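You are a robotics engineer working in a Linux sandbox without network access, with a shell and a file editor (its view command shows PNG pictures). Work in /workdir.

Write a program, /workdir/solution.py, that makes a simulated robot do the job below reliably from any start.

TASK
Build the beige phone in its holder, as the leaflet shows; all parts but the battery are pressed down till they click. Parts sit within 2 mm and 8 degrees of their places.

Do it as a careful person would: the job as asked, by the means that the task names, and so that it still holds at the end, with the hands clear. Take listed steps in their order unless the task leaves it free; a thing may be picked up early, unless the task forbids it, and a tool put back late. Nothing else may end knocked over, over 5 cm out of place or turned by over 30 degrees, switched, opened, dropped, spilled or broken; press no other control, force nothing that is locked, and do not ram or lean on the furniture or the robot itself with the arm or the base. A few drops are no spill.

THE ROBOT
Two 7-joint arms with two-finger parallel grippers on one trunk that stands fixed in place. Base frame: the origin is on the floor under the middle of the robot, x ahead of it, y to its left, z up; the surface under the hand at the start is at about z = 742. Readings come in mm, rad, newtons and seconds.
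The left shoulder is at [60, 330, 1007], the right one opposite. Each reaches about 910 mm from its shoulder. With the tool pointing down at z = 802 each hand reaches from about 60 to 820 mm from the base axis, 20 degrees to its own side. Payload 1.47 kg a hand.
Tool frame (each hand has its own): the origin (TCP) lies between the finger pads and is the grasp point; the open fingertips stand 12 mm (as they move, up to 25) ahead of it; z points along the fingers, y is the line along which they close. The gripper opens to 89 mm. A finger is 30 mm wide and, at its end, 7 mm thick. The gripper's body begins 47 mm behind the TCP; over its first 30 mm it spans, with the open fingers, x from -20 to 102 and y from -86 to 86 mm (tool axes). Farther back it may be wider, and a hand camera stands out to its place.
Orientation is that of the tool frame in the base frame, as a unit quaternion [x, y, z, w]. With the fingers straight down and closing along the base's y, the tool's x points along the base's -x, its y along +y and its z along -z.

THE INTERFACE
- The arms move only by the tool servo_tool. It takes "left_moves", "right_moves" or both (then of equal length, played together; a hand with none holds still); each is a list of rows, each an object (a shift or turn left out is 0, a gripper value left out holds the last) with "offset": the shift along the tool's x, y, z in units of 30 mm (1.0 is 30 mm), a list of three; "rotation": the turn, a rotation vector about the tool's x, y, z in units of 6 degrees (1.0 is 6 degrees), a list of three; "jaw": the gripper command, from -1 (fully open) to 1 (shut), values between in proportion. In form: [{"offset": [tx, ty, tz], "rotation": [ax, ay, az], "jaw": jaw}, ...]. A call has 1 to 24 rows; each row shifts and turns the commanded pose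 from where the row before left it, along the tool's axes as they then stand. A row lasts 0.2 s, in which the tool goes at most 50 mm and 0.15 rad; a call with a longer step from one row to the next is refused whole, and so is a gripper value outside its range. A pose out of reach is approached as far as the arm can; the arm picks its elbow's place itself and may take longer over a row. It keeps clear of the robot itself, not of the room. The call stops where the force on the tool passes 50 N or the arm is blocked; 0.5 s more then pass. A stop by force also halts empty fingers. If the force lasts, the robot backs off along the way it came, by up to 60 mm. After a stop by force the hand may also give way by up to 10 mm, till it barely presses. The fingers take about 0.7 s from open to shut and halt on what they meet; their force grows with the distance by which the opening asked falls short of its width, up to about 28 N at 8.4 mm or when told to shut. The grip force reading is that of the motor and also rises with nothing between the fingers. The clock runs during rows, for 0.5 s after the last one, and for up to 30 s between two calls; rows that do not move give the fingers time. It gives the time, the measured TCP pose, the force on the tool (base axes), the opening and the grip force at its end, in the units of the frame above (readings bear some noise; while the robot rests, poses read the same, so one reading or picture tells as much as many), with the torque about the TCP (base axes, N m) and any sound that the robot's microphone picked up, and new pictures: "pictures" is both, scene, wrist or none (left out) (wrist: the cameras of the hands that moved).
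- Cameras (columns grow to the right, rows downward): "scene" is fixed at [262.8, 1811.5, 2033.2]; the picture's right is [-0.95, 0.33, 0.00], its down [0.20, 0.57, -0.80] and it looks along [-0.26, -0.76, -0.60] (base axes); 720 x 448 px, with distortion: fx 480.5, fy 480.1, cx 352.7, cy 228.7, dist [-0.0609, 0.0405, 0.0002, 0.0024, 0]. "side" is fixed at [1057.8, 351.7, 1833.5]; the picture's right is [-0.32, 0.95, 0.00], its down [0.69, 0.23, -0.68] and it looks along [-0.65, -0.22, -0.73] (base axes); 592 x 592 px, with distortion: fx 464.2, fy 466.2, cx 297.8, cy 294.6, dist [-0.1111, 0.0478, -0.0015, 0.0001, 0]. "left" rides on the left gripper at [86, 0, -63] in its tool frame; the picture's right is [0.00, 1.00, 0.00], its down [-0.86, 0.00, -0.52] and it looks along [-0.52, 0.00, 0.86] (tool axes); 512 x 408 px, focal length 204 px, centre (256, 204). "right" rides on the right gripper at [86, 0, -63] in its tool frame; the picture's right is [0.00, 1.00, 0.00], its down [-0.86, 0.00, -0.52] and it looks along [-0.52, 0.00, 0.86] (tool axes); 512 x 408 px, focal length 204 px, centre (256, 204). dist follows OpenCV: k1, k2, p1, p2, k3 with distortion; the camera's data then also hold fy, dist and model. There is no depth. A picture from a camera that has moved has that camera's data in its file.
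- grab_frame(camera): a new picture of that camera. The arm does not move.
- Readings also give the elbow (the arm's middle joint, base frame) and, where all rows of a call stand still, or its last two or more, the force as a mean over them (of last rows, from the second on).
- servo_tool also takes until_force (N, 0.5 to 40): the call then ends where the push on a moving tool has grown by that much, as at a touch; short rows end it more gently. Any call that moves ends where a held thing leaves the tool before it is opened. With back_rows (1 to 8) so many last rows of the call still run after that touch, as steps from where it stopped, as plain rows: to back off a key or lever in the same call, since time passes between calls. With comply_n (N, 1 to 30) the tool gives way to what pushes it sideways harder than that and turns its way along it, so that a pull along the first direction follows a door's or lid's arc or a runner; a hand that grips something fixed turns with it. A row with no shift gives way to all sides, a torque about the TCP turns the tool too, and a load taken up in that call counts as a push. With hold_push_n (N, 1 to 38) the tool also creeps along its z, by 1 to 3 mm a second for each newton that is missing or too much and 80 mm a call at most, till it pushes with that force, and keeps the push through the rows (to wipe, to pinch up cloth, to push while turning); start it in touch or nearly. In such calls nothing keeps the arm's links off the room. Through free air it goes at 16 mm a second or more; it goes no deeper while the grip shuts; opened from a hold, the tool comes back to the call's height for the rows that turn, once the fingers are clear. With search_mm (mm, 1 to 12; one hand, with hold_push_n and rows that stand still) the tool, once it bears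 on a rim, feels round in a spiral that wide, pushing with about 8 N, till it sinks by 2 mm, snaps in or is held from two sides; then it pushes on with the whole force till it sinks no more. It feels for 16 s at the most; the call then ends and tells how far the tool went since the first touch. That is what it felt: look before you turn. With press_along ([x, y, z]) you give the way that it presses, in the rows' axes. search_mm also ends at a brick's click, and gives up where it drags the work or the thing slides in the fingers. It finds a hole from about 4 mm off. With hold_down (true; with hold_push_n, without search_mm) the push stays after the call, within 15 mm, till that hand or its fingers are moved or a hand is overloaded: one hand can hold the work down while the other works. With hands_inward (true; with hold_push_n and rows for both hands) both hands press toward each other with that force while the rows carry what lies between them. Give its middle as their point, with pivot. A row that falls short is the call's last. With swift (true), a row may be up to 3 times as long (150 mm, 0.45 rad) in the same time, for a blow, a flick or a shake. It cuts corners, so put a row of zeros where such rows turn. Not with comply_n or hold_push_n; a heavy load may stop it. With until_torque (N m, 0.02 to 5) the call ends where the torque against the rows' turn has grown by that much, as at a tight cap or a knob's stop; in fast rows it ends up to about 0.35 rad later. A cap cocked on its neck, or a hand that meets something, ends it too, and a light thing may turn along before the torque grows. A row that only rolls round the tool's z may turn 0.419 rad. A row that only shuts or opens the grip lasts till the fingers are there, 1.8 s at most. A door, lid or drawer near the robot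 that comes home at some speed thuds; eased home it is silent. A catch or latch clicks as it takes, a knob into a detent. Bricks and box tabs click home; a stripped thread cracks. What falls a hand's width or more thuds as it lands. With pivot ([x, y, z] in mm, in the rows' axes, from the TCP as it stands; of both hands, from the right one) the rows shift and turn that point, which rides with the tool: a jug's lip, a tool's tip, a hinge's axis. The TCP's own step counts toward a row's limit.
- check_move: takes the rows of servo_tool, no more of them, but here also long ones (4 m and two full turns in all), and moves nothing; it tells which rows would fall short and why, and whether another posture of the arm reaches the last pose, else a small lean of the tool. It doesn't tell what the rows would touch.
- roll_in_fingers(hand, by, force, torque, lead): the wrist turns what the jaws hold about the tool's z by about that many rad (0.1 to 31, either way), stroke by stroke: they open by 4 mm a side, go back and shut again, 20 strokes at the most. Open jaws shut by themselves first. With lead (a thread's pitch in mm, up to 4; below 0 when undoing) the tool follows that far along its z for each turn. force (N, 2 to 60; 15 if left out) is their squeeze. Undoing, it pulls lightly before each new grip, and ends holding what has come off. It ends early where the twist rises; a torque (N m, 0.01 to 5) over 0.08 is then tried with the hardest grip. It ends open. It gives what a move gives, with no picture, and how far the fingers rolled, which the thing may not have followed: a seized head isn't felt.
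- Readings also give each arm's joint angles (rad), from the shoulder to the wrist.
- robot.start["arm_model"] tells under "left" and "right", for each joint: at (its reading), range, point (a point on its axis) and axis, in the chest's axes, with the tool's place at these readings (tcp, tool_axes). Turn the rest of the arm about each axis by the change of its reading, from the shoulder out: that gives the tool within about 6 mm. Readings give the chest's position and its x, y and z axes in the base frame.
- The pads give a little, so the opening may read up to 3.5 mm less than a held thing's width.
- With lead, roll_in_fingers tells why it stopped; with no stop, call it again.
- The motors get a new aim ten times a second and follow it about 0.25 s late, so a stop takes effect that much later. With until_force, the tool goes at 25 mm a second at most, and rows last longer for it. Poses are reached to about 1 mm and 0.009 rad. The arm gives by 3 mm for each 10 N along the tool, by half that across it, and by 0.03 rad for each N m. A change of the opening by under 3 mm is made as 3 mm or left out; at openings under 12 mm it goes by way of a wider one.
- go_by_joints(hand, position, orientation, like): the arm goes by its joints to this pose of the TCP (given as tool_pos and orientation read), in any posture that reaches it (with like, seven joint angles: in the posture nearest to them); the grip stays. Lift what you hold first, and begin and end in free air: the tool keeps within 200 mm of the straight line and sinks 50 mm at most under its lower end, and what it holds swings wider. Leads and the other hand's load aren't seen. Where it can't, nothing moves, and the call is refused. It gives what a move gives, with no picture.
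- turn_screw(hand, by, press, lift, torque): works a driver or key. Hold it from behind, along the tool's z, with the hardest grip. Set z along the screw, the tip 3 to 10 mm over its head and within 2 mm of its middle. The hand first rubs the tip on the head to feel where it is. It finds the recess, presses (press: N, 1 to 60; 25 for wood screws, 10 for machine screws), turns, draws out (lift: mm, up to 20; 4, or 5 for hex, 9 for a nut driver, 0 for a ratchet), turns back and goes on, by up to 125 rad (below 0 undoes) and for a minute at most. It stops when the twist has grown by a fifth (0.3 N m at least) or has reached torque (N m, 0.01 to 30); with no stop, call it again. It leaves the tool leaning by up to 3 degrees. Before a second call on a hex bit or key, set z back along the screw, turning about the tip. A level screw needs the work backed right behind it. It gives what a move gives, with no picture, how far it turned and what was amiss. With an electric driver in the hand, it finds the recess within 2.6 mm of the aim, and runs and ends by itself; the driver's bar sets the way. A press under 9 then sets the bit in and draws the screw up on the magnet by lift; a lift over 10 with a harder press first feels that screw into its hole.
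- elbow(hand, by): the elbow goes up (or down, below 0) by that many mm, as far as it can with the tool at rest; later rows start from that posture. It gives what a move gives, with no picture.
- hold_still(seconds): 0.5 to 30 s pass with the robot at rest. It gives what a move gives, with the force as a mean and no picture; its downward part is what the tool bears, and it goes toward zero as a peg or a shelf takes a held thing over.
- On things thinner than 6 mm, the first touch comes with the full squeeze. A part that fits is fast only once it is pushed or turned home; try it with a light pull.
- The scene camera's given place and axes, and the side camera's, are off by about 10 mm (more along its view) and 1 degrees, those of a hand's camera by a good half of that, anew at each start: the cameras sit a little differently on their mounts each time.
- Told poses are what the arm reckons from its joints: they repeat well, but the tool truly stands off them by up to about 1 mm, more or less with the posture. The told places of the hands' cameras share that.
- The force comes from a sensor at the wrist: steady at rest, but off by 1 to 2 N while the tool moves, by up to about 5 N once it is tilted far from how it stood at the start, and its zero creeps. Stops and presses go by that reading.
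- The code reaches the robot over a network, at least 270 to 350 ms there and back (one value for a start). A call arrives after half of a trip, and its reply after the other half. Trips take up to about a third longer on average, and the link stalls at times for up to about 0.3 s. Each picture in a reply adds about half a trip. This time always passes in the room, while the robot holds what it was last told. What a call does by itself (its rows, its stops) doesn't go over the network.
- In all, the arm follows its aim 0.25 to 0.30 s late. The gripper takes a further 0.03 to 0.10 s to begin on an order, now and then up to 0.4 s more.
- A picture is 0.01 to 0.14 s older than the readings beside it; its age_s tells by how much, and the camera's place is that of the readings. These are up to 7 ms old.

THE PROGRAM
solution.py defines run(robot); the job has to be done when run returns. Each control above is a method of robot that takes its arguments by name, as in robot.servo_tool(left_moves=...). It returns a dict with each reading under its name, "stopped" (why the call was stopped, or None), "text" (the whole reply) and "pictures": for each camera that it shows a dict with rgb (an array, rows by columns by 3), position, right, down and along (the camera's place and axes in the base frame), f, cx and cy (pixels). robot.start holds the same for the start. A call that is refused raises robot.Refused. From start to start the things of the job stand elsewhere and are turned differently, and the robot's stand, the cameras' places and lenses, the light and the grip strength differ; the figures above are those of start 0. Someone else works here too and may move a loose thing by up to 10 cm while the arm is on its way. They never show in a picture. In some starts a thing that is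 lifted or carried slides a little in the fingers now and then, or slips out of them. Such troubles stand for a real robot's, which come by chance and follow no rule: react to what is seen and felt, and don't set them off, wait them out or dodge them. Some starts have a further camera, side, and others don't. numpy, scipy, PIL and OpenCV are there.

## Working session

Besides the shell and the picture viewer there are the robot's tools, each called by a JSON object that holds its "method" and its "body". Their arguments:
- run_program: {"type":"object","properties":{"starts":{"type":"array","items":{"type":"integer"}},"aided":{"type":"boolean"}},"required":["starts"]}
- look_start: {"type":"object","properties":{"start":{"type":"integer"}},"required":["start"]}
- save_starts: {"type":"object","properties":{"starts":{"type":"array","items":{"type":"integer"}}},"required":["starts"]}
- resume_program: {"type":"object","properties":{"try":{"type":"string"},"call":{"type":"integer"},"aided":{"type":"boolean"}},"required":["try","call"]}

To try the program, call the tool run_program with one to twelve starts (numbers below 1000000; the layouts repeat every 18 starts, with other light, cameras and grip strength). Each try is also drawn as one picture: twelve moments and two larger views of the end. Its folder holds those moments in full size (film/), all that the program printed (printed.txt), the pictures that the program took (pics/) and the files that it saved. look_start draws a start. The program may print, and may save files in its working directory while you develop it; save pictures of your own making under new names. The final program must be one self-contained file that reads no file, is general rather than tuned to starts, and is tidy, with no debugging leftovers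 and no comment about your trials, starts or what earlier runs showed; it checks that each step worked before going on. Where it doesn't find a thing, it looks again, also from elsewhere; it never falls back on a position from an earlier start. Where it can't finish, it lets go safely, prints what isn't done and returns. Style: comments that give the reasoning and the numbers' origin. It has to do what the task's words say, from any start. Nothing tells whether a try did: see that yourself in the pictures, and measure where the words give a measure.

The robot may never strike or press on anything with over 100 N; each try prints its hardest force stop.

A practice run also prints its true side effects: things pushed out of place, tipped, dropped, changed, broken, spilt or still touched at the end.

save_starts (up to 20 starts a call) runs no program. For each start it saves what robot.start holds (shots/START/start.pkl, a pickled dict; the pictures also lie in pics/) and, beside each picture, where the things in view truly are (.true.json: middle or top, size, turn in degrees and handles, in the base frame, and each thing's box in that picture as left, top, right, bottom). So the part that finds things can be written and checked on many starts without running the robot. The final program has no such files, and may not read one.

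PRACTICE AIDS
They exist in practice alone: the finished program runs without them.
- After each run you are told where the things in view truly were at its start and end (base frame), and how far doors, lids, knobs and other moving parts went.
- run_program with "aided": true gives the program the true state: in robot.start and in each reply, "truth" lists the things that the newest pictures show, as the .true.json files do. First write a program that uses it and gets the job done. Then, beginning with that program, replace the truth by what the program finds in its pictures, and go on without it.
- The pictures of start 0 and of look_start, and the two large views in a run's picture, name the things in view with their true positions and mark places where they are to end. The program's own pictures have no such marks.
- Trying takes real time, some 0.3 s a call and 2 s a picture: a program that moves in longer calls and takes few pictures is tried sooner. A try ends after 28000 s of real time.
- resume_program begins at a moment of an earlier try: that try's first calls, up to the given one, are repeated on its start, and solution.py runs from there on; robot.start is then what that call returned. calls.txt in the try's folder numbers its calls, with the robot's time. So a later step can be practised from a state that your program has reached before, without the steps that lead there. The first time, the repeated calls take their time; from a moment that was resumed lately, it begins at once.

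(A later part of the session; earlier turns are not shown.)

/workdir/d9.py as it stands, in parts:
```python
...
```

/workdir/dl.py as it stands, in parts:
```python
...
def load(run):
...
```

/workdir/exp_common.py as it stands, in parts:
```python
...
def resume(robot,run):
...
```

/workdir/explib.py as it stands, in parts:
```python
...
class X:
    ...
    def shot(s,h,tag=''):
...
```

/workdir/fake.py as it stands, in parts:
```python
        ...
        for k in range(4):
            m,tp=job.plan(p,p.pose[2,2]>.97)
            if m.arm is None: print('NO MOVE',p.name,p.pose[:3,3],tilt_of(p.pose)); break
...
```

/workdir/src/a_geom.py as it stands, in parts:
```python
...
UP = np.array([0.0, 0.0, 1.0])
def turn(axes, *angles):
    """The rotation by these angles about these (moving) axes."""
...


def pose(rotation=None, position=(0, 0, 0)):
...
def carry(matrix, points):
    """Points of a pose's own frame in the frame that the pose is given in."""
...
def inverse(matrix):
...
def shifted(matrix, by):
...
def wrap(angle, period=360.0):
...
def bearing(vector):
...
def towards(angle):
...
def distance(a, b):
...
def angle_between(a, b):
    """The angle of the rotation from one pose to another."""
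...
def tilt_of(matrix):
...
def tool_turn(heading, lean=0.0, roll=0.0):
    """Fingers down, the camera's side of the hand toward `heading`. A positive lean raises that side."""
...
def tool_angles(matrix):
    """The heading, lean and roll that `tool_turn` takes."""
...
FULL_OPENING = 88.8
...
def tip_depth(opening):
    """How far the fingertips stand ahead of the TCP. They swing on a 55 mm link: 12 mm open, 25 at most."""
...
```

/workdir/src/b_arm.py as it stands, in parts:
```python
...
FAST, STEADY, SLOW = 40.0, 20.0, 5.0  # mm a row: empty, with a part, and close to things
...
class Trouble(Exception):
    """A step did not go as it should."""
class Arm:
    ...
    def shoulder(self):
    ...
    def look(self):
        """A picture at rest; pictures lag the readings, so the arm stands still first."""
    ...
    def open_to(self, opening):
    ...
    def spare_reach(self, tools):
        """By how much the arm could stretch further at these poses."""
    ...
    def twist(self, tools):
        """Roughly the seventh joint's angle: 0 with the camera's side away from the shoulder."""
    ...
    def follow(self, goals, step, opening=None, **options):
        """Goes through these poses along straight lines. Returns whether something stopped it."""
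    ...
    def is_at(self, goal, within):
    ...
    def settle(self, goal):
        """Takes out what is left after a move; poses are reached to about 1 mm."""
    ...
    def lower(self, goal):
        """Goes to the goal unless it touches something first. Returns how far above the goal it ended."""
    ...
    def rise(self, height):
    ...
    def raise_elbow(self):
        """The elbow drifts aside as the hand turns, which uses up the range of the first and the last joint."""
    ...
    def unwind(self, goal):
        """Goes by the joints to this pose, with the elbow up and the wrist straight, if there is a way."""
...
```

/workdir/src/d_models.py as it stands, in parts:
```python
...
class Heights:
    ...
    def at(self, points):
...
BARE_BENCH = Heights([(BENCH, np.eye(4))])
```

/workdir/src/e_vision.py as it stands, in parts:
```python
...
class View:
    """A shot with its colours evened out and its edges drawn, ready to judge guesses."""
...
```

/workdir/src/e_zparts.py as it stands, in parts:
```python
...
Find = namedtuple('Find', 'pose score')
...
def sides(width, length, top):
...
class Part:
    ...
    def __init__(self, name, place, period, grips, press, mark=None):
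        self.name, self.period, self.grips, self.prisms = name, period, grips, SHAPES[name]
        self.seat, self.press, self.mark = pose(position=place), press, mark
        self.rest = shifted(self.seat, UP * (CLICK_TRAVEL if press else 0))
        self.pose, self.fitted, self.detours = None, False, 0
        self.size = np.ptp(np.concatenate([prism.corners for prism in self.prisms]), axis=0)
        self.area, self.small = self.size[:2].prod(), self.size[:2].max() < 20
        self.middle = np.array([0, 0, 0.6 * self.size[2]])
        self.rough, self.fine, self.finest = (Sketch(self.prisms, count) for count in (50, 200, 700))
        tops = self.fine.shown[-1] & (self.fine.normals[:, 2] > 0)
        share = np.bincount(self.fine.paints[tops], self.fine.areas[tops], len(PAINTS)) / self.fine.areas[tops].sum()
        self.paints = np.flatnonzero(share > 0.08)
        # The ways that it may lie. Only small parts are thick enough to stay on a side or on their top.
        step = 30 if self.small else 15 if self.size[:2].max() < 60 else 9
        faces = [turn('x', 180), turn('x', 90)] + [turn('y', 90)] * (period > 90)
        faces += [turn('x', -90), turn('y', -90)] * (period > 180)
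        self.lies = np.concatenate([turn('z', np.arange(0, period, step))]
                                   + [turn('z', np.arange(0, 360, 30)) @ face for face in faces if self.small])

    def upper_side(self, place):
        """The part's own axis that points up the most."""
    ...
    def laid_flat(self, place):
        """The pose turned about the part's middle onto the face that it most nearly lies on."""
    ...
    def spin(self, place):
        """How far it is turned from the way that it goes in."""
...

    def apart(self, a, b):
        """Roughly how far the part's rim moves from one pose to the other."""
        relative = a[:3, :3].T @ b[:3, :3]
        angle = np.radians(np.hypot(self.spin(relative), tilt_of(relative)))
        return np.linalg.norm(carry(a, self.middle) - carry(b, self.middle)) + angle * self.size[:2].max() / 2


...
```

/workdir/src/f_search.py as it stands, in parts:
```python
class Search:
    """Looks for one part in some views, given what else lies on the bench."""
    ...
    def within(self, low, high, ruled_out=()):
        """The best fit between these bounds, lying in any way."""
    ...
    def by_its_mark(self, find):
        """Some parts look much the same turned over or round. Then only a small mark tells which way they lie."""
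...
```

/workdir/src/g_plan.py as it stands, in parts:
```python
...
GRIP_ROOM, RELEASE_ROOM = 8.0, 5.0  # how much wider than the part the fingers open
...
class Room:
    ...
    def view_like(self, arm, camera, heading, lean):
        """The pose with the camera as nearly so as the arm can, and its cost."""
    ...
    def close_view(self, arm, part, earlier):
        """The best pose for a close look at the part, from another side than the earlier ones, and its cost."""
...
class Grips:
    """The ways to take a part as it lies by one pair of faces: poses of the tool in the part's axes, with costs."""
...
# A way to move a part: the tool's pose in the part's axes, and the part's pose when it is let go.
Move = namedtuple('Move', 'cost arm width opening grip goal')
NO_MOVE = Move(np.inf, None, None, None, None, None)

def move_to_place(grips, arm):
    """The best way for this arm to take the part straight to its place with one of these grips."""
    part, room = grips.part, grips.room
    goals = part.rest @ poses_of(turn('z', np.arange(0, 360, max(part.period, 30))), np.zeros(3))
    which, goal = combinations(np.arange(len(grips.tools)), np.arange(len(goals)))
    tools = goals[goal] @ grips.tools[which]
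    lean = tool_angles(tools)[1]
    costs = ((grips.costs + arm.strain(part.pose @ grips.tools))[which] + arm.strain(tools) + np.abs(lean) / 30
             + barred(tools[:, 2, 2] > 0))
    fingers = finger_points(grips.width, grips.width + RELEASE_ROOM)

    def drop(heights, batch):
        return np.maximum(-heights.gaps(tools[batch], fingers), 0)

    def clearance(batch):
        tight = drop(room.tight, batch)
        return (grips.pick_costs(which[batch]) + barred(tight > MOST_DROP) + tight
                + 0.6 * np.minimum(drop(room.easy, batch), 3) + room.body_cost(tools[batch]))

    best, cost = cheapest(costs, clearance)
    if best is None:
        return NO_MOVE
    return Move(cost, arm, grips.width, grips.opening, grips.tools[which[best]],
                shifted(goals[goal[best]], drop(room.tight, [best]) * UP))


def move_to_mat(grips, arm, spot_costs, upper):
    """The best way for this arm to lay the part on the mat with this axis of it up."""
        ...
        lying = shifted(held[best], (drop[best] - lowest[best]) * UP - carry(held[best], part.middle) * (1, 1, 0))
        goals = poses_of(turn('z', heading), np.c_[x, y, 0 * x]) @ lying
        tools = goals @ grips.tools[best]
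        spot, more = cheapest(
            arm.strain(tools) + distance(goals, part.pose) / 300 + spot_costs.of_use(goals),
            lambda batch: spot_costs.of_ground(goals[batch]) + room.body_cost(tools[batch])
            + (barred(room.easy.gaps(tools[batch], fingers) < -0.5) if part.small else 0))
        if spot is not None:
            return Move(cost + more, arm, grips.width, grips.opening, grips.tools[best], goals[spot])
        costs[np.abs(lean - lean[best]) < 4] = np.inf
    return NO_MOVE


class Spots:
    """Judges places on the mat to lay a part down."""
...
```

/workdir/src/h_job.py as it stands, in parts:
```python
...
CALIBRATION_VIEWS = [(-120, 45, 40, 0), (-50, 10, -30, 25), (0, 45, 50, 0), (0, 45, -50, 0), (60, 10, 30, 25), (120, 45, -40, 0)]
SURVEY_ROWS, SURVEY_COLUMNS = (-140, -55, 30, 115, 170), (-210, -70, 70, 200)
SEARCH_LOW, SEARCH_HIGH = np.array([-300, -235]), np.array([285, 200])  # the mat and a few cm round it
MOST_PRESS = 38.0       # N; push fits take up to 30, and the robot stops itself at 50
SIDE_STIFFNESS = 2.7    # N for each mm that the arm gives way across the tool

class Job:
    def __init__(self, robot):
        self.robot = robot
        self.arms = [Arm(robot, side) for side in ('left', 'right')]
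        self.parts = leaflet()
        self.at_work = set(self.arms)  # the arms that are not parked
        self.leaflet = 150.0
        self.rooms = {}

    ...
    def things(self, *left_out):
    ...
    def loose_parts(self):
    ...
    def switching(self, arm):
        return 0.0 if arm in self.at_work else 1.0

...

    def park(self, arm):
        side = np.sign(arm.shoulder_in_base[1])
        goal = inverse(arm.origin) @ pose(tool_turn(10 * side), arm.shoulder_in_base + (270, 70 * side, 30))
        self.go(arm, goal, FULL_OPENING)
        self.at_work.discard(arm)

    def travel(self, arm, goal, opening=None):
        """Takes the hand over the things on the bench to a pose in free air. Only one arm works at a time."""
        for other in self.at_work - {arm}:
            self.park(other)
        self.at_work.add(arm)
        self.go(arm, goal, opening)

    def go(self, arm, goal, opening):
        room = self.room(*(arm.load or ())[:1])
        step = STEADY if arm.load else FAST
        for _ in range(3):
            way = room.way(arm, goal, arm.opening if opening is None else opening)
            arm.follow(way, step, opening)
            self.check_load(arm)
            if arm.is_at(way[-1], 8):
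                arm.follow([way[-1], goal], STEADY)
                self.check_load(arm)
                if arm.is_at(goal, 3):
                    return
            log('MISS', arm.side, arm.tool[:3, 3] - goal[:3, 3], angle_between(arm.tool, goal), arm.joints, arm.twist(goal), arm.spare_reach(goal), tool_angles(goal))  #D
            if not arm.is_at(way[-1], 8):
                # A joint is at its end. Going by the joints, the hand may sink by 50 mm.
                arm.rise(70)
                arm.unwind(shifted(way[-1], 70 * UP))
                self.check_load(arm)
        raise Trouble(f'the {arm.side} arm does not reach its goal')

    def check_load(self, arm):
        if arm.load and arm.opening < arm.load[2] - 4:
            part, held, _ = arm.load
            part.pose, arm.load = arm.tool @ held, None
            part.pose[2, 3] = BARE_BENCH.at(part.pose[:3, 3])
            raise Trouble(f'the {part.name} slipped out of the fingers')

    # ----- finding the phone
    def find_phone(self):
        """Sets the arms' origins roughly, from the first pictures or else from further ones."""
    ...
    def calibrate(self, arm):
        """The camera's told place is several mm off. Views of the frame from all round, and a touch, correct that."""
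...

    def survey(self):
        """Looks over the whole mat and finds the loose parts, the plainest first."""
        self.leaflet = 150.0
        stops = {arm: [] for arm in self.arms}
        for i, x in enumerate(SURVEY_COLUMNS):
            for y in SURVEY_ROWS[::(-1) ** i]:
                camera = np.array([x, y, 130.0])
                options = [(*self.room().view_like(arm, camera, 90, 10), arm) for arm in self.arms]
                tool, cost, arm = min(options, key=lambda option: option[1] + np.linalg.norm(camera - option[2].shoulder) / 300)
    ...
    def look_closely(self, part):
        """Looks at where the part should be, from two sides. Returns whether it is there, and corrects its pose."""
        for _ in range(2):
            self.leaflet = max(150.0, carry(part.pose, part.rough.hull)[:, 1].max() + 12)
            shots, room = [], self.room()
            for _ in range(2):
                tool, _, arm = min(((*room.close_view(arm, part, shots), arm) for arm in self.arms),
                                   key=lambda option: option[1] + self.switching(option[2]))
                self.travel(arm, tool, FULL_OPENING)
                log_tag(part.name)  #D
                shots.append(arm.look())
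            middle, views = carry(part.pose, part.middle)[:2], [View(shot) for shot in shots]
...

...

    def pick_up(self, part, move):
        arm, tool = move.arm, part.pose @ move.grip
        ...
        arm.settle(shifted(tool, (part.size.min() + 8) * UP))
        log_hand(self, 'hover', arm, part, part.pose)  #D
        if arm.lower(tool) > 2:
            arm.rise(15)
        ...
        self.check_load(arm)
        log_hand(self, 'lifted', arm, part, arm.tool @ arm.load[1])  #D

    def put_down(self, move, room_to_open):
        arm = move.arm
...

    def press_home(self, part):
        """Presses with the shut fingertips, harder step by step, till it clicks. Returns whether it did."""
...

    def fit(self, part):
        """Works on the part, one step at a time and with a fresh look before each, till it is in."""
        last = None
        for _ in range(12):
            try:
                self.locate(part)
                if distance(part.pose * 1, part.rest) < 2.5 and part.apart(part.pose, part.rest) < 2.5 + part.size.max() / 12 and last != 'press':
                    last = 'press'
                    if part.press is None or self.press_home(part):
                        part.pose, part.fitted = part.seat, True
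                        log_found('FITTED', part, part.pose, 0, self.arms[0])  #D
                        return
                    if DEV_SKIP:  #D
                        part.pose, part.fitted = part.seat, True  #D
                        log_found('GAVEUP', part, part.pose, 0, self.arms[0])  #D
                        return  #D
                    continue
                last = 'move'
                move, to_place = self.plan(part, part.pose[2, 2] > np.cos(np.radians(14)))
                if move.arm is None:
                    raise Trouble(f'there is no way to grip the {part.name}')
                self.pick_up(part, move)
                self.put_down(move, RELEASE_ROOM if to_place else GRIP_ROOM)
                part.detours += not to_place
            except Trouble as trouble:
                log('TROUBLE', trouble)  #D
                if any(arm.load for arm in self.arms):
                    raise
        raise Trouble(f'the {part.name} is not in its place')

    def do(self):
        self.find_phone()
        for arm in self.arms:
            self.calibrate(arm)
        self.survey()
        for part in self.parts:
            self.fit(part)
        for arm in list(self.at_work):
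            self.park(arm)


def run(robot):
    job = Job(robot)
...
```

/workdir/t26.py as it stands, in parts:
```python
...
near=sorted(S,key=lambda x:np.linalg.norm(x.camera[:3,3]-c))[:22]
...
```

View /workdir/v/a.png

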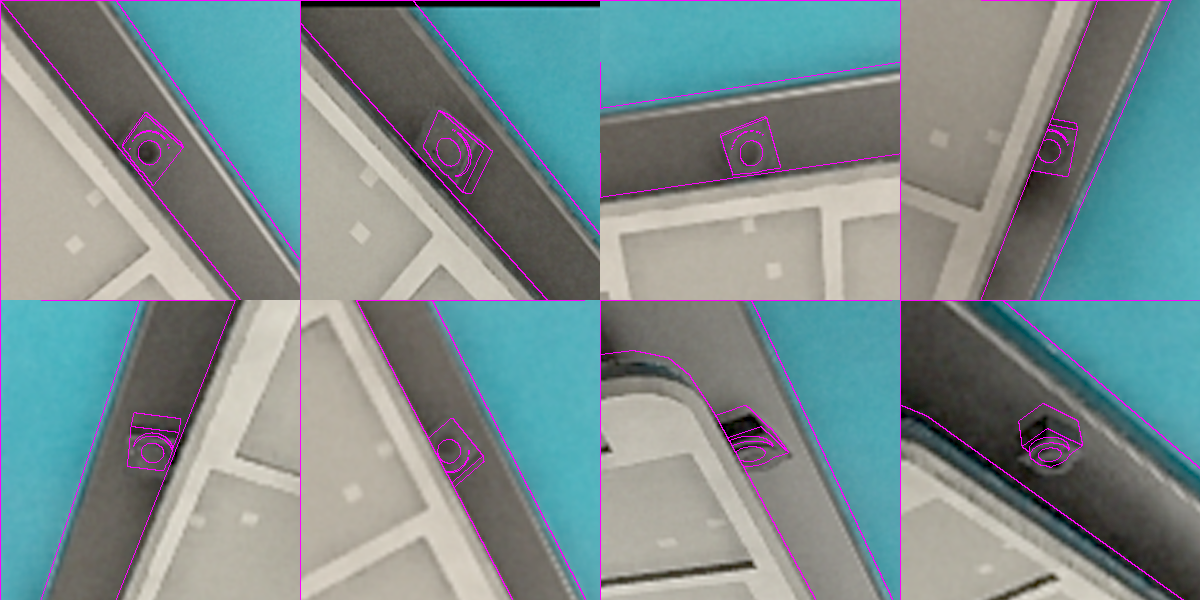

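```bash
cd /workdir
python3 - <<'E'
s=open('src/h_job.py').read()
def cut(a,b,new):
    global s
    i=s.index(a); j=s.index(b,i); s=s[:i]+new+s[j:]
cut("SURVEY_ROWS,","MOST_PRESS","""SURVEY_ROWS, SURVEY_COLUMNS = (-140, -55, 30, 115, 170), (-210, -70, 70, 200)
SEARCH_LOW, SEARCH_HIGH = np.array([-288, -235]), np.array([285, 200])  # the mat and a few cm round it
SURE_SCORE = 1.5        # parts score 4 to 8 on the mat and about 2 on the grey frame; bare ground scores under 1
""")
s=s.replace("""        self.at_work = set(self.arms)  # the arms that are not parked
""","""        self.unparked, self.busy = set(self.arms), None  # only one arm works at a time
        self.favourite = self.arms[0]  # an arm's errors cancel if it looks, takes and places all by itself
""")
s=s.replace("return 0.0 if arm in self.at_work else 1.0","return 0.0 if arm is self.favourite else 1.0")
cut("    def park(","    def check_load(",'''    def park(self, arm):
        side = np.sign(arm.shoulder_in_base[1])
        goal = inverse(arm.origin) @ pose(tool_turn(10 * side), arm.shoulder_in_base + (290, 90 * side, 0))
        arm.follow(self.room().way(arm, goal, FULL_OPENING), FAST, FULL_OPENING)
        self.unparked.discard(arm)
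        log('park', arm.side, distance(arm.tool, goal), arm.joints.round())  #D

    def get_ready(self, arm):
        """Brings the arm into its best posture, high over the near side of the bench."""
        heading, span = bearing(-arm.shoulder), np.linalg.norm(arm.shoulder[:2])
        if arm.tool[2, 3] < 120:  # going by the joints, the hand may sink by 50 mm
            arm.follow([shifted(arm.tool, (120 - arm.tool[2, 3]) * UP)], STEADY)
        arm.unwind(pose(tool_turn(heading), 140 * UP - max(span - 470, 0) * towards(heading)))
        self.check_load(arm)

    def travel(self, arm, goal, opening=None):
        """Takes the hand over the things on the bench to a pose in free air."""
        for other in self.unparked - {arm}:
            self.park(other)
        if arm is not self.busy:
            self.unparked.add(arm)
            self.busy = arm
            self.get_ready(arm)
        room = self.room(*(arm.load or ())[:1])
        for _ in range(3):
            arm.raise_elbow()
            way = room.way(arm, goal, arm.opening if opening is None else opening)
            arm.follow(way, STEADY if arm.load else FAST, opening)
            self.check_load(arm)
            if not arm.is_at(way[-1], 3):  # a joint is at its end; with the elbow back up it may not be
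                log('SHORT', arm.side, arm.tool[:3, 3] - way[-1][:3, 3], angle_between(arm.tool, goal), arm.joints)  #D
                arm.raise_elbow()
            if arm.is_at(way[-1], 10):
                if not arm.is_at(goal, 1.5):
                    arm.follow([way[-1], goal], STEADY)
                self.check_load(arm)
                if arm.is_at(goal, 3):
                    return
            log('MISS', arm.side, arm.tool[:3, 3] - goal[:3, 3], angle_between(arm.tool, goal), arm.joints, arm.twist(goal), arm.spare_reach(goal), tool_angles(goal))  #D
            self.get_ready(arm)
        raise Trouble(f'the {arm.side} arm does not reach its goal')

''')
s=s.replace("""            part.pose, arm.load = arm.tool @ held, None
            part.pose[2, 3] = BARE_BENCH.at(part.pose[:3, 3])
""","""            part.pose, part.trust, arm.load = arm.tool @ held, 0.0, None
            part.pose[2, 3] = BARE_BENCH.at(part.pose[:3, 3])
""")
cut("    def survey(self):","    def pick_up(",'''    def look_from(self, cameras):
        """Views from as near as the arms come to these places, each given with the hand's heading and lean."""
        self.leaflet = 150.0
        stops = {arm: [] for arm in self.arms}
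        for camera, heading, lean in cameras:
            camera, options = np.array(camera, float), []
            for arm in self.arms:
                tool, cost = self.room().view_like(arm, camera, heading, lean)
                options.append((cost + np.linalg.norm(camera - arm.shoulder) / 300, tool, arm))
            cost, tool, arm = min(options, key=lambda option: option[0])
            if np.isfinite(cost):
                stops[arm].append(tool)
        views = []
        for arm in sorted(self.arms, key=lambda each: each is not self.busy):
            for tool in stops[arm]:
                self.travel(arm, tool, FULL_OPENING)
                log_tag('survey')  #D
                views.append(View(arm.look()))
        return views

    def survey(self):
        """Looks over the whole mat and finds the loose parts, the plainest first. Returns the views."""
        views = self.look_from(((x, y, 130), 90, 10) for i, x in enumerate(SURVEY_COLUMNS) for y in SURVEY_ROWS[::(-1) ** i])
        # Until a part is looked for, it is taken to score more than any does.
        waiting = {part: Find(None, 14.0) for part in self.loose_parts()}
        for part in waiting:
            part.pose, part.trust = None, 0.0
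        while waiting:
            part = max(waiting, key=lambda each: waiting[each].score * each.area)
            find = waiting.pop(part)
            if find.pose is None:
                find = Search(part, views, self.things()).within(SEARCH_LOW, SEARCH_HIGH)
                if find.score > SURE_SCORE / 2:
                    waiting[part] = find
                else: log_found('missed', part, *find, self.arms[0])  #D
                continue
            part.pose = find.pose
            log_found('survey', part, *find, self.arms[0])  #D
            for other, rival in waiting.items():
                if rival.pose is not None and distance(find.pose, rival.pose) < (part.size.max() + other.size.max()) / 2 + 5:
                    waiting[other] = rival._replace(pose=None)
        return views

    def look_closely(self, part):
        """Looks at where the part should be, from two sides. Returns whether it is there, and corrects its pose."""
        for _ in range(2):
            self.leaflet = max(150.0, carry(part.pose, part.rough.hull)[:, 1].max() + 12)
            shots, room = [], self.room()
            for _ in range(2):
                tool, cost, arm = min(((*room.close_view(arm, part, shots), arm) for arm in self.arms),
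                                      key=lambda option: option[1] + 4 * self.switching(option[2]))
                if not np.isfinite(cost):
                    return False
                self.travel(arm, tool, FULL_OPENING)
                log_tag(part.name)  #D
                shots.append(arm.look())
            search = Search(part, [View(shot) for shot in shots], self.things(part))
            middle = carry(part.pose, part.middle)[:2]
            expected = search.near(part.pose)
            other = search.within(np.maximum(middle - 25, SEARCH_LOW), np.minimum(middle + 25, SEARCH_HIGH))
            find = search.by_its_mark(other if other.score > expected.score + part.trust / 2 else expected)
            log_found('close', part, *find, arm, f'exp {expected.score:.1f} other {other.score:.1f} mark {getattr(search, "debug", "")}')  #D
            if max(other.score, expected.score + part.trust) < SURE_SCORE:
                return False
            moved, part.pose = distance(find.pose, part.pose), find.pose
            if moved < 12:
                break
        return True

    def wider_looks(self, part):
        """Sets of views in which to seek a part that is not where it was, the cheapest first."""
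        if part.pose is not None:
            x, y = np.clip(part.pose[:2, 3], (-160, -100), (160, 80))
            yield self.look_from(((x + aside, y + ahead, 140), 90, 10)
                                 for aside in (-60, 60) for ahead in np.sign(aside) * np.array([-50, 30, 100]))
        yield self.survey()

    def locate(self, part):
        if part.pose is not None and self.look_closely(part):
            return
        part.trust = 0.0
        for views in self.wider_looks(part):
            ruled_out = []
            for _ in range(2):
                part.pose, score = Search(part, views, self.things(part)).within(SEARCH_LOW, SEARCH_HIGH, ruled_out)
                log_found('sought', part, part.pose, score, self.arms[0])  #D
                if score < SURE_SCORE / 2:
                    break
                if self.look_closely(part):
                    return
                ruled_out.append(part.pose)
            part.pose = None
        raise Trouble(f'the {part.name} is not to be found')

    # ----- handling parts

    def plan(self, part):
        """The best move of the part to its place, or onto the mat if it has to be turned or gripped anew first."""
        room = self.room(part)
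        options = [(grips, arm) for grips in [Grips(part, faces, room) for faces in part.grips] for arm in self.arms]

        def best(moves):
            return min(moves, key=lambda move: move.cost + 0.6 * self.switching(move.arm))

        direct = best(move_to_place(*option) for option in options) if tilt_of(part.pose) < 14 else NO_MOVE
        if direct.cost < 4 + 3 * part.detours:
            return direct
        spots = Spots(part, self.arms, self.things(part), ())
        # A part is righted a quarter turn at a time. If there is no room for that, it first moves as it lies.
        upper = part.upper_side(part.pose)
        better = [UP] if upper[2] >= 0 else np.rint(towards(np.arange(0, 360, 90)))
        detour = best(move_to_mat(*option, spots, side) for option in options for side in better)
        if upper[2] < 1 and detour.cost > 12:
            plain = best(move_to_mat(*option, spots, upper) for option in options)
            detour = best([detour, plain._replace(cost=plain.cost + 12 + 3 * part.detours)])
        log('direct', direct.cost, 'detour', detour.cost)  #D
        return direct if direct.cost < detour.cost + 3 + 3 * part.detours else detour

''')
cut("    def put_down(","    def press_home(",'''    def put_down(self, move):
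        arm = move.arm
        part, held, _ = arm.load
        tool = move.goal @ inverse(held)
        self.travel(arm, shifted(tool, 10 * UP))
        arm.settle(shifted(tool, 10 * UP))
        early = arm.lower(shifted(tool, -4 * UP)) - 4
        self.check_load(arm)
        log('  touch', early, 'off', (arm.tool @ held)[:3, 3] - part.rest[:3, 3])  #D
        log_hand(self, 'down', arm, part, arm.tool @ held)  #D
        self.let_go(arm, RELEASE_ROOM if move.to_place else GRIP_ROOM)
        part.trust = SURE_SCORE * move.to_place

    def let_go(self, arm, room):
        part, held, width = arm.load
        part.pose, part.trust, arm.load = part.laid_flat(arm.tool @ held), 0.0, None
        arm.open_to(width + room)
        arm.rise(15)

    def empty_hands(self):
        """Sets down, where it is, whatever a hand still holds."""
        for arm in self.arms:
            if arm.load:
                arm.lower(shifted(arm.tool, -arm.tool[2, 3] * UP))
                self.let_go(arm, RELEASE_ROOM)

''')
cut("    def fit(self","def run(",'''    def fit(self, part):
        """Works on the part, one step at a time and with a fresh look before each, till it is in."""
        if part.pose is not None:
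            self.favourite = self.plan(part).arm or self.favourite
        pressed = False
        for _ in range(12):
            log_state(self, part)  #D
            self.locate(part)
            try:
                if part.lies_in_place() and not pressed:
                    pressed = True
                    if part.press is None or self.press_home(part):
                        part.pose, part.fitted = part.seat, True
                        log_hand(self, 'FITTED', self.busy, part, part.pose)  #D
                        return
                    if DEV_SKIP and self.parts.index(part) > 9:  #D
                        part.pose, part.fitted = part.seat, True  #D
                        log_hand(self, 'GAVEUP', self.busy, part, part.pose)  #D
                        return  #D
                    continue
                pressed, move = False, self.plan(part)
                if move.arm is None:
                    raise Trouble(f'there is no way to grip the {part.name}')
                self.favourite = move.arm
                self.pick_up(part, move)
                self.put_down(move)
                part.detours += not move.to_place
            except Trouble as trouble:
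                log('TROUBLE', trouble)  #D
                self.empty_hands()
        raise Trouble(f'the {part.name} is not in its place')

    def do(self):
        self.find_phone()
        for arm in self.arms:
            self.calibrate(arm)
        self.survey()
        for part in self.parts:
            self.fit(part)
        self.park(self.busy)


''')
s=s.replace("""        log_hand(self, 'hover', arm, part, part.pose)  #D
""","").replace("""        log_hand(self, 'lifted', arm, part, arm.tool @ arm.load[1])  #D
""","").replace("key=lambda option: option[1] + self.switching(option[2]))\n        self.travel(arm, shifted(tool, 10 * UP), 0)","key=lambda option: option[1] + 1.5 * self.switching(option[2]))\n        self.travel(arm, shifted(tool, 10 * UP), 0)")
open('src/h_job.py','w').write(s)
def sub(f,a,b,n=1):
    s=open(f).read(); assert a in s,(f,a[:50]); open(f,'w').write(s.replace(a,b,n))
f='src/g_plan.py'
sub(f,"'cost arm width opening grip goal')","'cost arm width opening grip goal to_place')")
sub(f,"Move(np.inf, None, None, None, None, None)","Move(np.inf, None, None, None, None, None, False)")
sub(f,"drop(room.tight, [best]) * UP))","drop(room.tight, [best]) * UP), True)")
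sub(f,"grips.tools[best], goals[spot])","grips.tools[best], goals[spot], False)")
f='src/e_zparts.py'
sub(f,"        self.pose, self.fitted, self.detours = None, False, 0\n","        self.pose, self.fitted, self.detours = None, False, 0\n        self.trust = 0.0  # what it adds to the score that a hand has just put it there\n")
sub(f,"    def apart(self",'''    def lies_in_place(self):
        """A part that is pressed finds its seat from 2 mm off; the battery has to lie within that by itself."""
        offset = np.linalg.norm(self.pose[:2, 3] - self.seat[:2, 3])
        return (offset < (2.3 if self.press else 1.4) and abs(self.spin(self.pose)) < (9 if self.press else 2)
                and tilt_of(self.pose) < (20 if self.press else 4))

    def apart(self''')
E
cat > dev.py <<'E'


# ----- development only
import pickle, time, contextlib, traceback, os
np.set_printoptions(precision=1, suppress=True, linewidth=200)
DEV = dict(t=0, truth={}, tag='cal', shots=[], job=None, calls=0, states=[])
DEV_SKIP = True
BUDGET = 2600
REN = {'new main board': 'main board', 'new battery': 'battery'}
class OverBudget(Exception): pass
def log(*a):
    print(f"{DEV['t']:6.0f} #{DEV['calls']}", *[round(float(x), 2) if isinstance(x, (float, np.floating)) else x for x in a], flush=True)
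def log_tag(t): DEV['tag'] = t
def log_job(j): DEV['job'] = j
def log_reply(arm, r):
    if r is not arm.robot.start: DEV['calls'] += 1
    DEV['t'] = r['time_s']; DEV['reply'] = r
    if r.get('truth') and (r.get('pictures') or not DEV['truth']): DEV['truth'] = {**DEV['truth'], **{REN.get(t['name'], t['name']): {**t, 't': DEV['t']} for t in r['truth']}}
    if r.get('heard'): log('HEARD', r['heard'])
    if r.get('stopped') and 'as much as was asked' not in r['stopped']: log('STOP', r['stopped'][:200])
    if DEV['t'] > DEV.get('t0', 0) + BUDGET: raise OverBudget()
def log_shot(shot, pic):
    j = DEV['job']; p = dict(pic); p['rgb'] = cv2.imencode('.png', shot.rgb)[1]
    DEV['shots'].append(dict(tag=DEV['tag'], side=shot.arm.side, pic=p, opening=shot.opening, truth=DEV['truth'], t=DEV['t'], call=DEV['calls'], joints=shot.arm.joints,
                             poses={q.name: q.pose for q in j.parts}, fitted=[q.name for q in j.parts if q.fitted]))
def log_state(j, part):
    log('STATE', part.name)
    DEV['states'].append(dict(t=DEV['t'], calls=DEV['calls'], parts={p.name: (p.pose, p.fitted, p.trust, p.detours) for p in j.parts}, busy=j.busy.side,
                              arms={a.side: (a.origin, a.mount, a.white) for a in j.arms}))
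def truth_error(part, P, arm):
    t = DEV['truth'].get(part.name)
    if t is None or P is None: return ''
    T = inverse(arm.origin) @ pose(turn('z', t['yaw']), t['centre']); c = carry(P, (0, 0, part.size[2] / 2))
    return f"err {c - T[:3, 3]} yaw {wrap(bearing(P[:3, 0]) - bearing(T[:3, 0]), part.period):.0f} true tilt {t['tilt']}" + (' (old)' if t['t'] < DEV['t'] else '')
def log_found(kind, part, P, score, arm, more=''):
    log(kind, part.name, *([None] if P is None else [P[:3, 3], round(bearing(P[:3, 0])), f't{tilt_of(P):.0f}']), f'score {score:.1f}', truth_error(part, P, arm), more)
def log_move(part, m):
    a, b = part.pose @ m.grip, m.goal @ m.grip
    log('MOVE', part.name, m.arm.side, 'cost', m.cost, 'w', m.width, 'pick', tool_angles(a).round(), 'put', tool_angles(b).round(), 'tw', round(m.arm.twist(a)), round(m.arm.twist(b)),
        'tip', carry(m.grip, (0, 0, tip_depth(m.width))), 'goal', m.goal[:3, 3], round(tilt_of(m.goal)))
def log_hand(job, kind, arm, part, P):
    if DEV['truth']: log_tag(kind + ':' + part.name); arm.look(); DEV['shots'][-1]['guess'] = P
    log('  ' + kind, part.name, truth_error(part, P, arm))
def resumed(robot):
    name = open('/workdir/resume.txt').read().strip(); now = robot.start
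    st = min(pickle.load(open(f'/workdir/runs/{name}/states.pkl', 'rb')), key=lambda s: abs(s['t'] - now['time_s']))
    first = pickle.load(open(f'/workdir/shots/{int(name.split("start")[1]) % 18}/start.pkl', 'rb'))
    robot.start = {**{k: first[k] for k in ('arm_model', 'chest axes', 'chest position')}, **now}
    j = Job(robot); log_job(j); DEV['t0'] = now['time_s']; DEV['calls'] = st['calls']; log('resumed', st['t'], now['time_s'])
    for a in j.arms:
        a.origin, a.mount, a.white = st['arms'][a.side]
        if a.side == st['busy']: j.busy = j.favourite = a; j.unparked = {a}
    for p in j.parts:
        p.pose, p.fitted, p.trust, p.detours = st['parts'][p.name]
        if p.fitted: p.pose = p.seat
    if 'experiment' in globals(): return experiment(j)
    for p in j.loose_parts(): j.fit(p)
    j.park(j.busy)
_run = run
def run(robot):
    t0 = time.process_time()
    with open('out.txt', 'w') as f, contextlib.redirect_stdout(f):
        try: resumed(robot) if robot.start['time_s'] > 5 else _run(robot)
        except Exception: traceback.print_exc(file=f)
        log('END cpu', time.process_time() - t0)
    j = DEV['job']
    pickle.dump((DEV['shots'], {a.side: (a.origin, a.mount, a.white) for a in j.arms}), open('log.pkl', 'wb'))
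    pickle.dump(DEV['states'], open('states.pkl', 'wb'))
    print('left:', [p.name for p in j.parts if not p.fitted], round(DEV['t']))
E
sed -i 's/m,tp=job.plan(p,p.pose\[2,2\]>.97)/m=job.plan(p); tp=m.to_place/' fake.py; ./mk.sh dev.py; export OMP_NUM_THREADS=1 OPENBLAS_NUM_THREADS=1; python3 fake.py 4 | cut -c1-170
```

```text
1818 solution.py
--- 4
     0 #0 MOVE port board right cost 0.03 w 24 pick [-102.   -0.   -0.] put [-90.   0.  -0.] tw 105 94 tip [-0.  -5.3  0. ] goal [  1.5 -63.   25. ] 0
     0 #0 MOVE main board left cost 3.42 w 44 pick [124.   0.  10.] put [90.  0. -0.] tw 49 -7 tip [-0.   5.7  2.5] goal [ 9. 46. 25.] 0
     0 #0 direct inf detour inf
NO MOVE front camera [ -48.2 -147.     5.2] 180.0
     0 #0 MOVE earpiece left cost 1.01 w 8 pick [155.   0.  -0.] put [180.   0.  -0.] tw 65 84 tip [-1.5  0.   2.5] goal [14.5 69.5 25.3] 0
     0 #0 MOVE wide camera left cost 0.15 w 11 pick [79.  0. -0.] put [180.   0.  -0.] tw -35 80 tip [0. 6. 1.] goal [-24.   44.5  25. ] 0
     0 #0 MOVE main camera left cost 1.9 w 14 pick [52.  3. -0.] put [90.  3. -0.] tw -55 -10 tip [ 3.  -0.   3.7] goal [-24.   65.   25.4] 0
     0 #0 MOVE speaker box left cost 0.19 w 17 pick [25. -0. -0.] put [-0.  0. -0.] tw -65 -96 tip [ 7.5 -0.   1. ] goal [ 23.2 -61.5  25. ] 0
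     0 #0 MOVE headphone socket left cost 0.26 w 14 pick [180.   0.  -0.] put [180.   0.  -0.] tw 92 78 tip [-10.5   0.    0.5] goal [-17. -65.  25.] 0
     0 #0 MOVE vibration motor left cost 0.96 w 9 pick [92.  0. -0.] put [180.   0.  -0.] tw 13 77 tip [-5.2  9.1  0.5] goal [-27.5 -59.5  25. ] 0
   press 0.7 [-90.   0.  -0.]
     0 #0 MOVE battery left cost 0.33 w 58 pick [85.  3. -0.] put [90.  3. -0.] tw -22 -9 tip [-0.  -6.   2.7] goal [ -0.5 -11.   23.5] 0
     0 #0 MOVE flex cable left cost 0.34 w 14 pick [102.   1.   0.] put [90.  0. -0.] tw -20 -8 tip [ -0.  -12.    2.8] goal [  3.5 -11.   27.5] 0
     0 #0 direct inf detour 0.5
     0 #0 MOVE lower cover left cost 0.5 w 52 pick [74. -0. -6.] put [100.  15.  -0.] tw -8 22 tip [0.  0.4 4.1] goal [175. -35.   0.] 0
     0 #0 MOVE lower cover left cost 0.0 w 52 pick [100.   0.  -0.] put [90.  0. -0.] tw 20 -9 tip [ 0. -0.  4.] goal [  1.2 -63.3  26.5] 0
     0 #0 MOVE upper cover left cost 0.1 w 45 pick [82.  2. -1.] put [180.   0.  -0.] tw -18 83 tip [0. 0. 4.] goal [10.5 52.5 26.5] 0
     0 #0 MOVE back shell left cost 0.5 w 38 pick [-163.    0.   -0.] put [180.   0.  -0.] tw 78 82 tip [ 0.  -6.  14.5] goal [ 0.   0.  26.5] 0
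     0 #0 MOVE camera window left cost 0.0 w 19 pick [90.  0. -0.] put [90.  0. -0.] tw -16 -10 tip [ 0.  -0.  -1.2] goal [-24.  55.  35.] 0
```

```bash
cd /workdir; (for i in $(seq 1 12); do sleep 60; top -b -n1 | head -14 | tail -12; done > /tmp/top.txt 2>&1 &) ; echo started
```

```text
started
```

{"method": "run_program", "body": {"starts": [4,10,13,16,5,6], "aided": true}}

```text
start 4: the program ran to its end; ended at 1521 s after 781 calls; force stops 0; side effects: none; picture: runs/018_start4/film.png
truly, at the start (base frame, mm): new battery middle [666.0, -1.0, 752.0], turned -140.0 degrees; new main board middle [378.0, -180.0, 748.0], turned -101.0 degrees; port board middle [532.0, -183.0, 744.0], turned -146.0 degrees; earpiece middle [452.0, -52.0, 745.0], turned -160.0 degrees; front camera middle [456.0, 121.0, 745.0], turned 89.0 degrees; main camera middle [592.0, 36.0, 746.0], turned -173.0 degrees; wide camera middle [534.0, 151.0, 745.0], turned 33.0 degrees; headphone socket middle [357.0, -11.0, 752.0], turned -135.0 degrees; vibration motor middle [306.0, -38.0, 744.0], turned -141.0 degrees; speaker box middle [375.0, 28.0, 745.0], turned -109.0 degrees; flex cable middle [527.0, 221.0, 744.0], turned 57.0 degrees; upper cover middle [363.0, 108.0, 744.0], turned 127.0 degrees; lower cover middle [351.0, -115.0, 747.0], turned -152.0 degrees; back shell middle [678.0, 152.0, 751.0], turned -118.0 degrees; camera window middle [438.0, 113.0, 751.0], turned -135.0 degrees; leaflet middle [744.0, -263.0, 873.0], turned -130.0 degrees
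truly, at the end (base frame, mm): new battery middle [519.0, -9.0, 768.0], turned -135.0 degrees; flex cable middle [516.0, -12.0, 770.0], turned 45.0 degrees; upper cover middle [557.0, -61.0, 770.0], turned -138.0 degrees; lower cover middle [482.0, 27.0, 770.0], turned -132.0 degrees; back shell middle [527.0, -18.0, 775.0], turned -135.0 degrees; camera window middle [581.0, -41.0, 776.0], turned -135.0 degrees; charger board middle [689.0, 315.0, 757.0], turned -135.0 degrees
left: [] 1521

start 10: the program ran to its end; ended at 1185 s after 587 calls; force stops 0; side effects: none; picture: runs/018_start10/film.png
truly, at the start (base frame, mm): new battery middle [670.0, 115.0, 752.0], turned -90.0 degrees; new main board middle [617.0, -221.0, 744.0], turned -83.0 degrees; port board middle [623.0, -131.0, 744.0], turned -84.0 degrees; earpiece middle [705.0, -73.0, 745.0], turned -62.0 degrees; main camera middle [407.0, -222.0, 746.0], turned -71.0 degrees; wide camera middle [395.0, -96.0, 745.0], turned 103.0 degrees; headphone socket middle [460.0, -105.0, 752.0], turned -90.0 degrees; speaker box middle [555.0, -67.0, 745.0], turned -75.0 degrees; flex cable middle [574.0, 109.0, 748.0], turned 34.0 degrees; upper cover middle [423.0, -161.0, 745.0], turned -30.0 degrees; lower cover middle [478.0, 136.0, 743.0], turned 171.0 degrees; back shell middle [617.0, 235.0, 751.0], turned 72.0 degrees; camera window middle [435.0, -11.0, 749.0], turned -118.0 degrees; charger board middle [465.0, 360.0, 757.0], turned -90.0 degrees; contact frame middle [555.0, 360.0, 748.0], turned -90.0 degrees
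truly, at the end (base frame, mm): new battery middle [670.0, 115.0, 752.0], turned -90.0 degrees; new main board middle [631.0, 0.0, 768.0], turned -91.0 degrees; port board middle [522.0, 8.0, 768.0], turned -90.0 degrees; earpiece middle [654.0, -5.0, 768.0], turned -88.0 degrees; front camera middle [654.0, 15.0, 768.0], turned 90.0 degrees; main camera middle [650.0, 33.0, 769.0], turned -91.0 degrees; wide camera middle [629.0, 33.0, 769.0], turned 89.0 degrees; vibration motor middle [665.0, 45.0, 752.0], turned -148.0 degrees; speaker box middle [523.0, -14.0, 768.0], turned -90.0 degrees; flex cable middle [574.0, 109.0, 748.0], turned 34.0 degrees; upper cover middle [423.0, -161.0, 745.0], turned -30.0 degrees; lower cover middle [478.0, 136.0, 743.0], turned 171.0 degrees; back shell middle [617.0, 235.0, 751.0], turned 72.0 degrees; camera window middle [435.0, -11.0, 749.0], turned -118.0 degrees; leaflet middle [855.0, 32.0, 873.0], turned -96.0 degrees; case sleeve middle [655.0, 350.0, 785.0], turned -90.0 degrees
left: ['vibration motor', 'battery', 'flex cable', 'lower cover', 'upper cover', 'back shell', 'camera window'] 1185

start 13: the program ran to its end; ended at 1516 s after 795 calls; force stops 0; side effects: none; picture: runs/018_start13/film.png
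truly, at the start (base frame, mm): new battery middle [661.0, -3.0, 752.0], turned -135.0 degrees; new main board middle [461.0, -269.0, 744.0], turned -124.0 degrees; port board middle [572.0, -158.0, 744.0], turned -151.0 degrees; earpiece middle [443.0, -48.0, 745.0], turned -169.0 degrees; front camera middle [372.0, 19.0, 745.0], turned 67.0 degrees; main camera middle [402.0, -15.0, 746.0], turned -119.0 degrees; wide camera middle [531.0, -124.0, 745.0], turned 2.0 degrees; headphone socket middle [357.0, -11.0, 752.0], turned -135.0 degrees; vibration motor middle [477.0, -83.0, 744.0], turned 37.0 degrees; speaker box middle [383.0, 120.0, 745.0], turned -107.0 degrees; flex cable middle [564.0, 58.0, 745.0], turned -138.0 degrees; upper cover middle [593.0, 257.0, 746.0], turned -68.0 degrees; lower cover middle [648.0, -109.0, 742.0], turned 24.0 degrees; back shell middle [736.0, 108.0, 751.0], turned -123.0 degrees; camera window middle [439.0, 110.0, 751.0], turned -121.0 degrees; leaflet middle [754.0, -228.0, 873.0], turned -136.0 degrees
truly, at the end (base frame, mm): new battery middle [519.0, -9.0, 768.0], turned -135.0 degrees; flex cable middle [516.0, -12.0, 770.0], turned -135.0 degrees; upper cover middle [557.0, -61.0, 770.0], turned -134.0 degrees; lower cover middle [482.0, 27.0, 770.0], turned -134.0 degrees; back shell middle [527.0, -18.0, 775.0], turned -135.0 degrees; camera window middle [581.0, -40.0, 776.0], turned -136.0 degrees; charger board middle [689.0, 315.0, 757.0], turned -135.0 degrees
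left: [] 1516

start 16: the program ran to its end; ended at 1180 s after 593 calls; force stops 0; side effects: none; picture: runs/018_start16/film.png
truly, at the start (base frame, mm): new battery middle [738.0, -73.0, 752.0], turned -138.0 degrees; new main board middle [446.0, -223.0, 748.0], turned -123.0 degrees; port board middle [606.0, -228.0, 744.0], turned -116.0 degrees; earpiece middle [521.0, -130.0, 745.0], turned -139.0 degrees; front camera middle [451.0, -15.0, 745.0], turned -11.0 degrees; main camera middle [516.0, -326.0, 746.0], turned -96.0 degrees; wide camera middle [612.0, -274.0, 745.0], turned -121.0 degrees; headphone socket middle [428.0, -81.0, 752.0], turned -135.0 degrees; vibration motor middle [431.0, -119.0, 744.0], turned -101.0 degrees; speaker box middle [470.0, -106.0, 745.0], turned -125.0 degrees; flex cable middle [669.0, 49.0, 745.0], turned -137.0 degrees; upper cover middle [577.0, 124.0, 746.0], turned -38.0 degrees; lower cover middle [505.0, -79.0, 747.0], turned -59.0 degrees; back shell middle [798.0, 45.0, 751.0], turned -145.0 degrees; camera window middle [507.0, 31.0, 749.0], turned -118.0 degrees; leaflet middle [798.0, -317.0, 873.0], turned -137.0 degrees
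truly, at the end (base frame, mm): new battery middle [590.0, -80.0, 768.0], turned -135.0 degrees; new main board middle [623.0, -127.0, 768.0], turned -135.0 degrees; flex cable middle [674.0, 55.0, 749.0], turned 43.0 degrees; upper cover middle [577.0, 124.0, 746.0], turned -38.0 degrees; lower cover middle [505.0, -79.0, 747.0], turned -59.0 degrees; back shell middle [798.0, 45.0, 751.0], turned -145.0 degrees; camera window middle [507.0, 31.0, 749.0], turned -118.0 degrees; contact frame middle [824.0, 180.0, 748.0], turned -135.0 degrees; case sleeve middle [887.0, 103.0, 785.0], turned -135.0 degrees; charger board middle [760.0, 244.0, 757.0], turned -135.0 degrees; dust stopper middle [827.0, 318.0, 750.0], turned -135.0 degrees; cell carrier middle [947.0, 241.0, 754.0], turned -135.0 degrees; dust stopper middle [870.0, 361.0, 750.0], turned -135.0 degrees; lithium cell middle [993.0, 343.0, 774.0], turned 65.0 degrees; lithium cell middle [1036.0, 301.0, 774.0], turned -55.0 degrees; leaflet middle [798.0, -317.0, 873.0], turned -137.0 degrees
left: ['flex cable', 'lower cover', 'upper cover', 'back shell', 'camera window'] 1180

start 5: the program ran to its end; ended at 1099 s after 528 calls; force stops 0; side effects: none; picture: runs/018_start5/film.png
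truly, at the start (base frame, mm): new battery middle [803.0, 62.0, 752.0], turned -135.0 degrees; new main board middle [518.0, -119.0, 744.0], turned -110.0 degrees; port board middle [640.0, -81.0, 751.0], turned -135.0 degrees; earpiece middle [560.0, 8.0, 746.0], turned -150.0 degrees; main camera middle [719.0, -83.0, 746.0], turned -48.0 degrees; headphone socket middle [498.0, 60.0, 752.0], turned -135.0 degrees; vibration motor middle [373.0, 9.0, 744.0], turned -123.0 degrees; speaker box middle [528.0, 181.0, 745.0], turned -130.0 degrees; flex cable middle [700.0, 146.0, 747.0], turned 53.0 degrees; upper cover middle [721.0, 357.0, 745.0], turned -27.0 degrees; lower cover middle [705.0, 264.0, 743.0], turned 9.0 degrees; back shell middle [829.0, 182.0, 751.0], turned -143.0 degrees; camera window middle [643.0, 234.0, 751.0], turned -142.0 degrees
truly, at the end (base frame, mm): new battery middle [803.0, 62.0, 752.0], turned -135.0 degrees; new main board middle [694.0, 14.0, 768.0], turned -135.0 degrees; port board middle [622.0, 97.0, 768.0], turned -135.0 degrees; earpiece middle [560.0, 8.0, 746.0], turned -150.0 degrees; front camera middle [721.0, 8.0, 769.0], turned 136.0 degrees; main camera middle [719.0, -83.0, 746.0], turned -48.0 degrees; wide camera middle [736.0, 174.0, 745.0], turned 36.0 degrees; vibration motor middle [373.0, 9.0, 744.0], turned -123.0 degrees; speaker box middle [528.0, 181.0, 745.0], turned -130.0 degrees; flex cable middle [700.0, 146.0, 747.0], turned 53.0 degrees; upper cover middle [770.0, 340.0, 745.0], turned -27.0 degrees; lower cover middle [705.0, 264.0, 743.0], turned 9.0 degrees; back shell middle [829.0, 182.0, 751.0], turned -143.0 degrees; camera window middle [643.0, 234.0, 751.0], turned -142.0 degrees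; leaflet middle [944.0, -90.0, 873.0], turned -135.0 degrees; case sleeve middle [958.0, 244.0, 785.0], turned -135.0 degrees
left: ['front camera', 'earpiece', 'wide camera', 'main camera', 'speaker box', 'headphone socket', 'vibration motor', 'battery', 'flex cable', 'lower cover', 'upper cover', 'back shell', 'camera window'] 1099

start 6: the program ran to its end; ended at 1241 s after 614 calls; force stops 0; side effects: none; picture: runs/018_start6/film.png
truly, at the start (base frame, mm): new battery middle [695.0, 37.0, 752.0], turned -135.0 degrees; new main board middle [514.0, -197.0, 744.0], turned -140.0 degrees; port board middle [449.0, -89.0, 744.0], turned -163.0 degrees; earpiece middle [412.0, -45.0, 745.0], turned -151.0 degrees; front camera middle [524.0, -70.0, 745.0], turned 13.0 degrees; main camera middle [695.0, -94.0, 744.0], turned -135.0 degrees; wide camera middle [400.0, 66.0, 745.0], turned -25.0 degrees; headphone socket middle [392.0, 25.0, 752.0], turned -135.0 degrees; speaker box middle [450.0, 102.0, 749.0], turned -127.0 degrees; flex cable middle [628.0, 133.0, 745.0], turned -139.0 degrees; upper cover middle [638.0, 304.0, 745.0], turned 168.0 degrees; lower cover middle [527.0, 195.0, 747.0], turned -135.0 degrees; back shell middle [730.0, 136.0, 751.0], turned 53.0 degrees; camera window middle [471.0, 146.0, 751.0], turned -140.0 degrees; charger board middle [725.0, 350.0, 757.0], turned -135.0 degrees; leaflet middle [754.0, -206.0, 873.0], turned -140.0 degrees
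truly, at the end (base frame, mm): new battery middle [695.0, 37.0, 752.0], turned -135.0 degrees; new main board middle [588.0, -21.0, 768.0], turned -135.0 degrees; port board middle [516.0, 61.0, 768.0], turned -136.0 degrees; earpiece middle [600.0, -42.0, 768.0], turned -134.0 degrees; front camera middle [614.0, -27.0, 768.0], turned -45.0 degrees; main camera middle [530.0, -176.0, 749.0], turned 35.0 degrees; wide camera middle [610.0, 3.0, 769.0], turned 48.0 degrees; headphone socket middle [392.0, 25.0, 752.0], turned -135.0 degrees; vibration motor middle [539.0, 207.0, 752.0], turned 13.0 degrees; flex cable middle [628.0, 133.0, 745.0], turned -139.0 degrees; upper cover middle [638.0, 304.0, 745.0], turned 168.0 degrees; lower cover middle [527.0, 195.0, 747.0], turned -135.0 degrees; back shell middle [730.0, 136.0, 751.0], turned 53.0 degrees; camera window middle [471.0, 146.0, 751.0], turned -140.0 degrees; leaflet middle [754.0, -206.0, 873.0], turned -140.0 degrees
left: ['main camera', 'speaker box', 'headphone socket', 'vibration motor', 'battery', 'flex cable', 'lower cover', 'upper cover', 'back shell', 'camera window'] 1241
```

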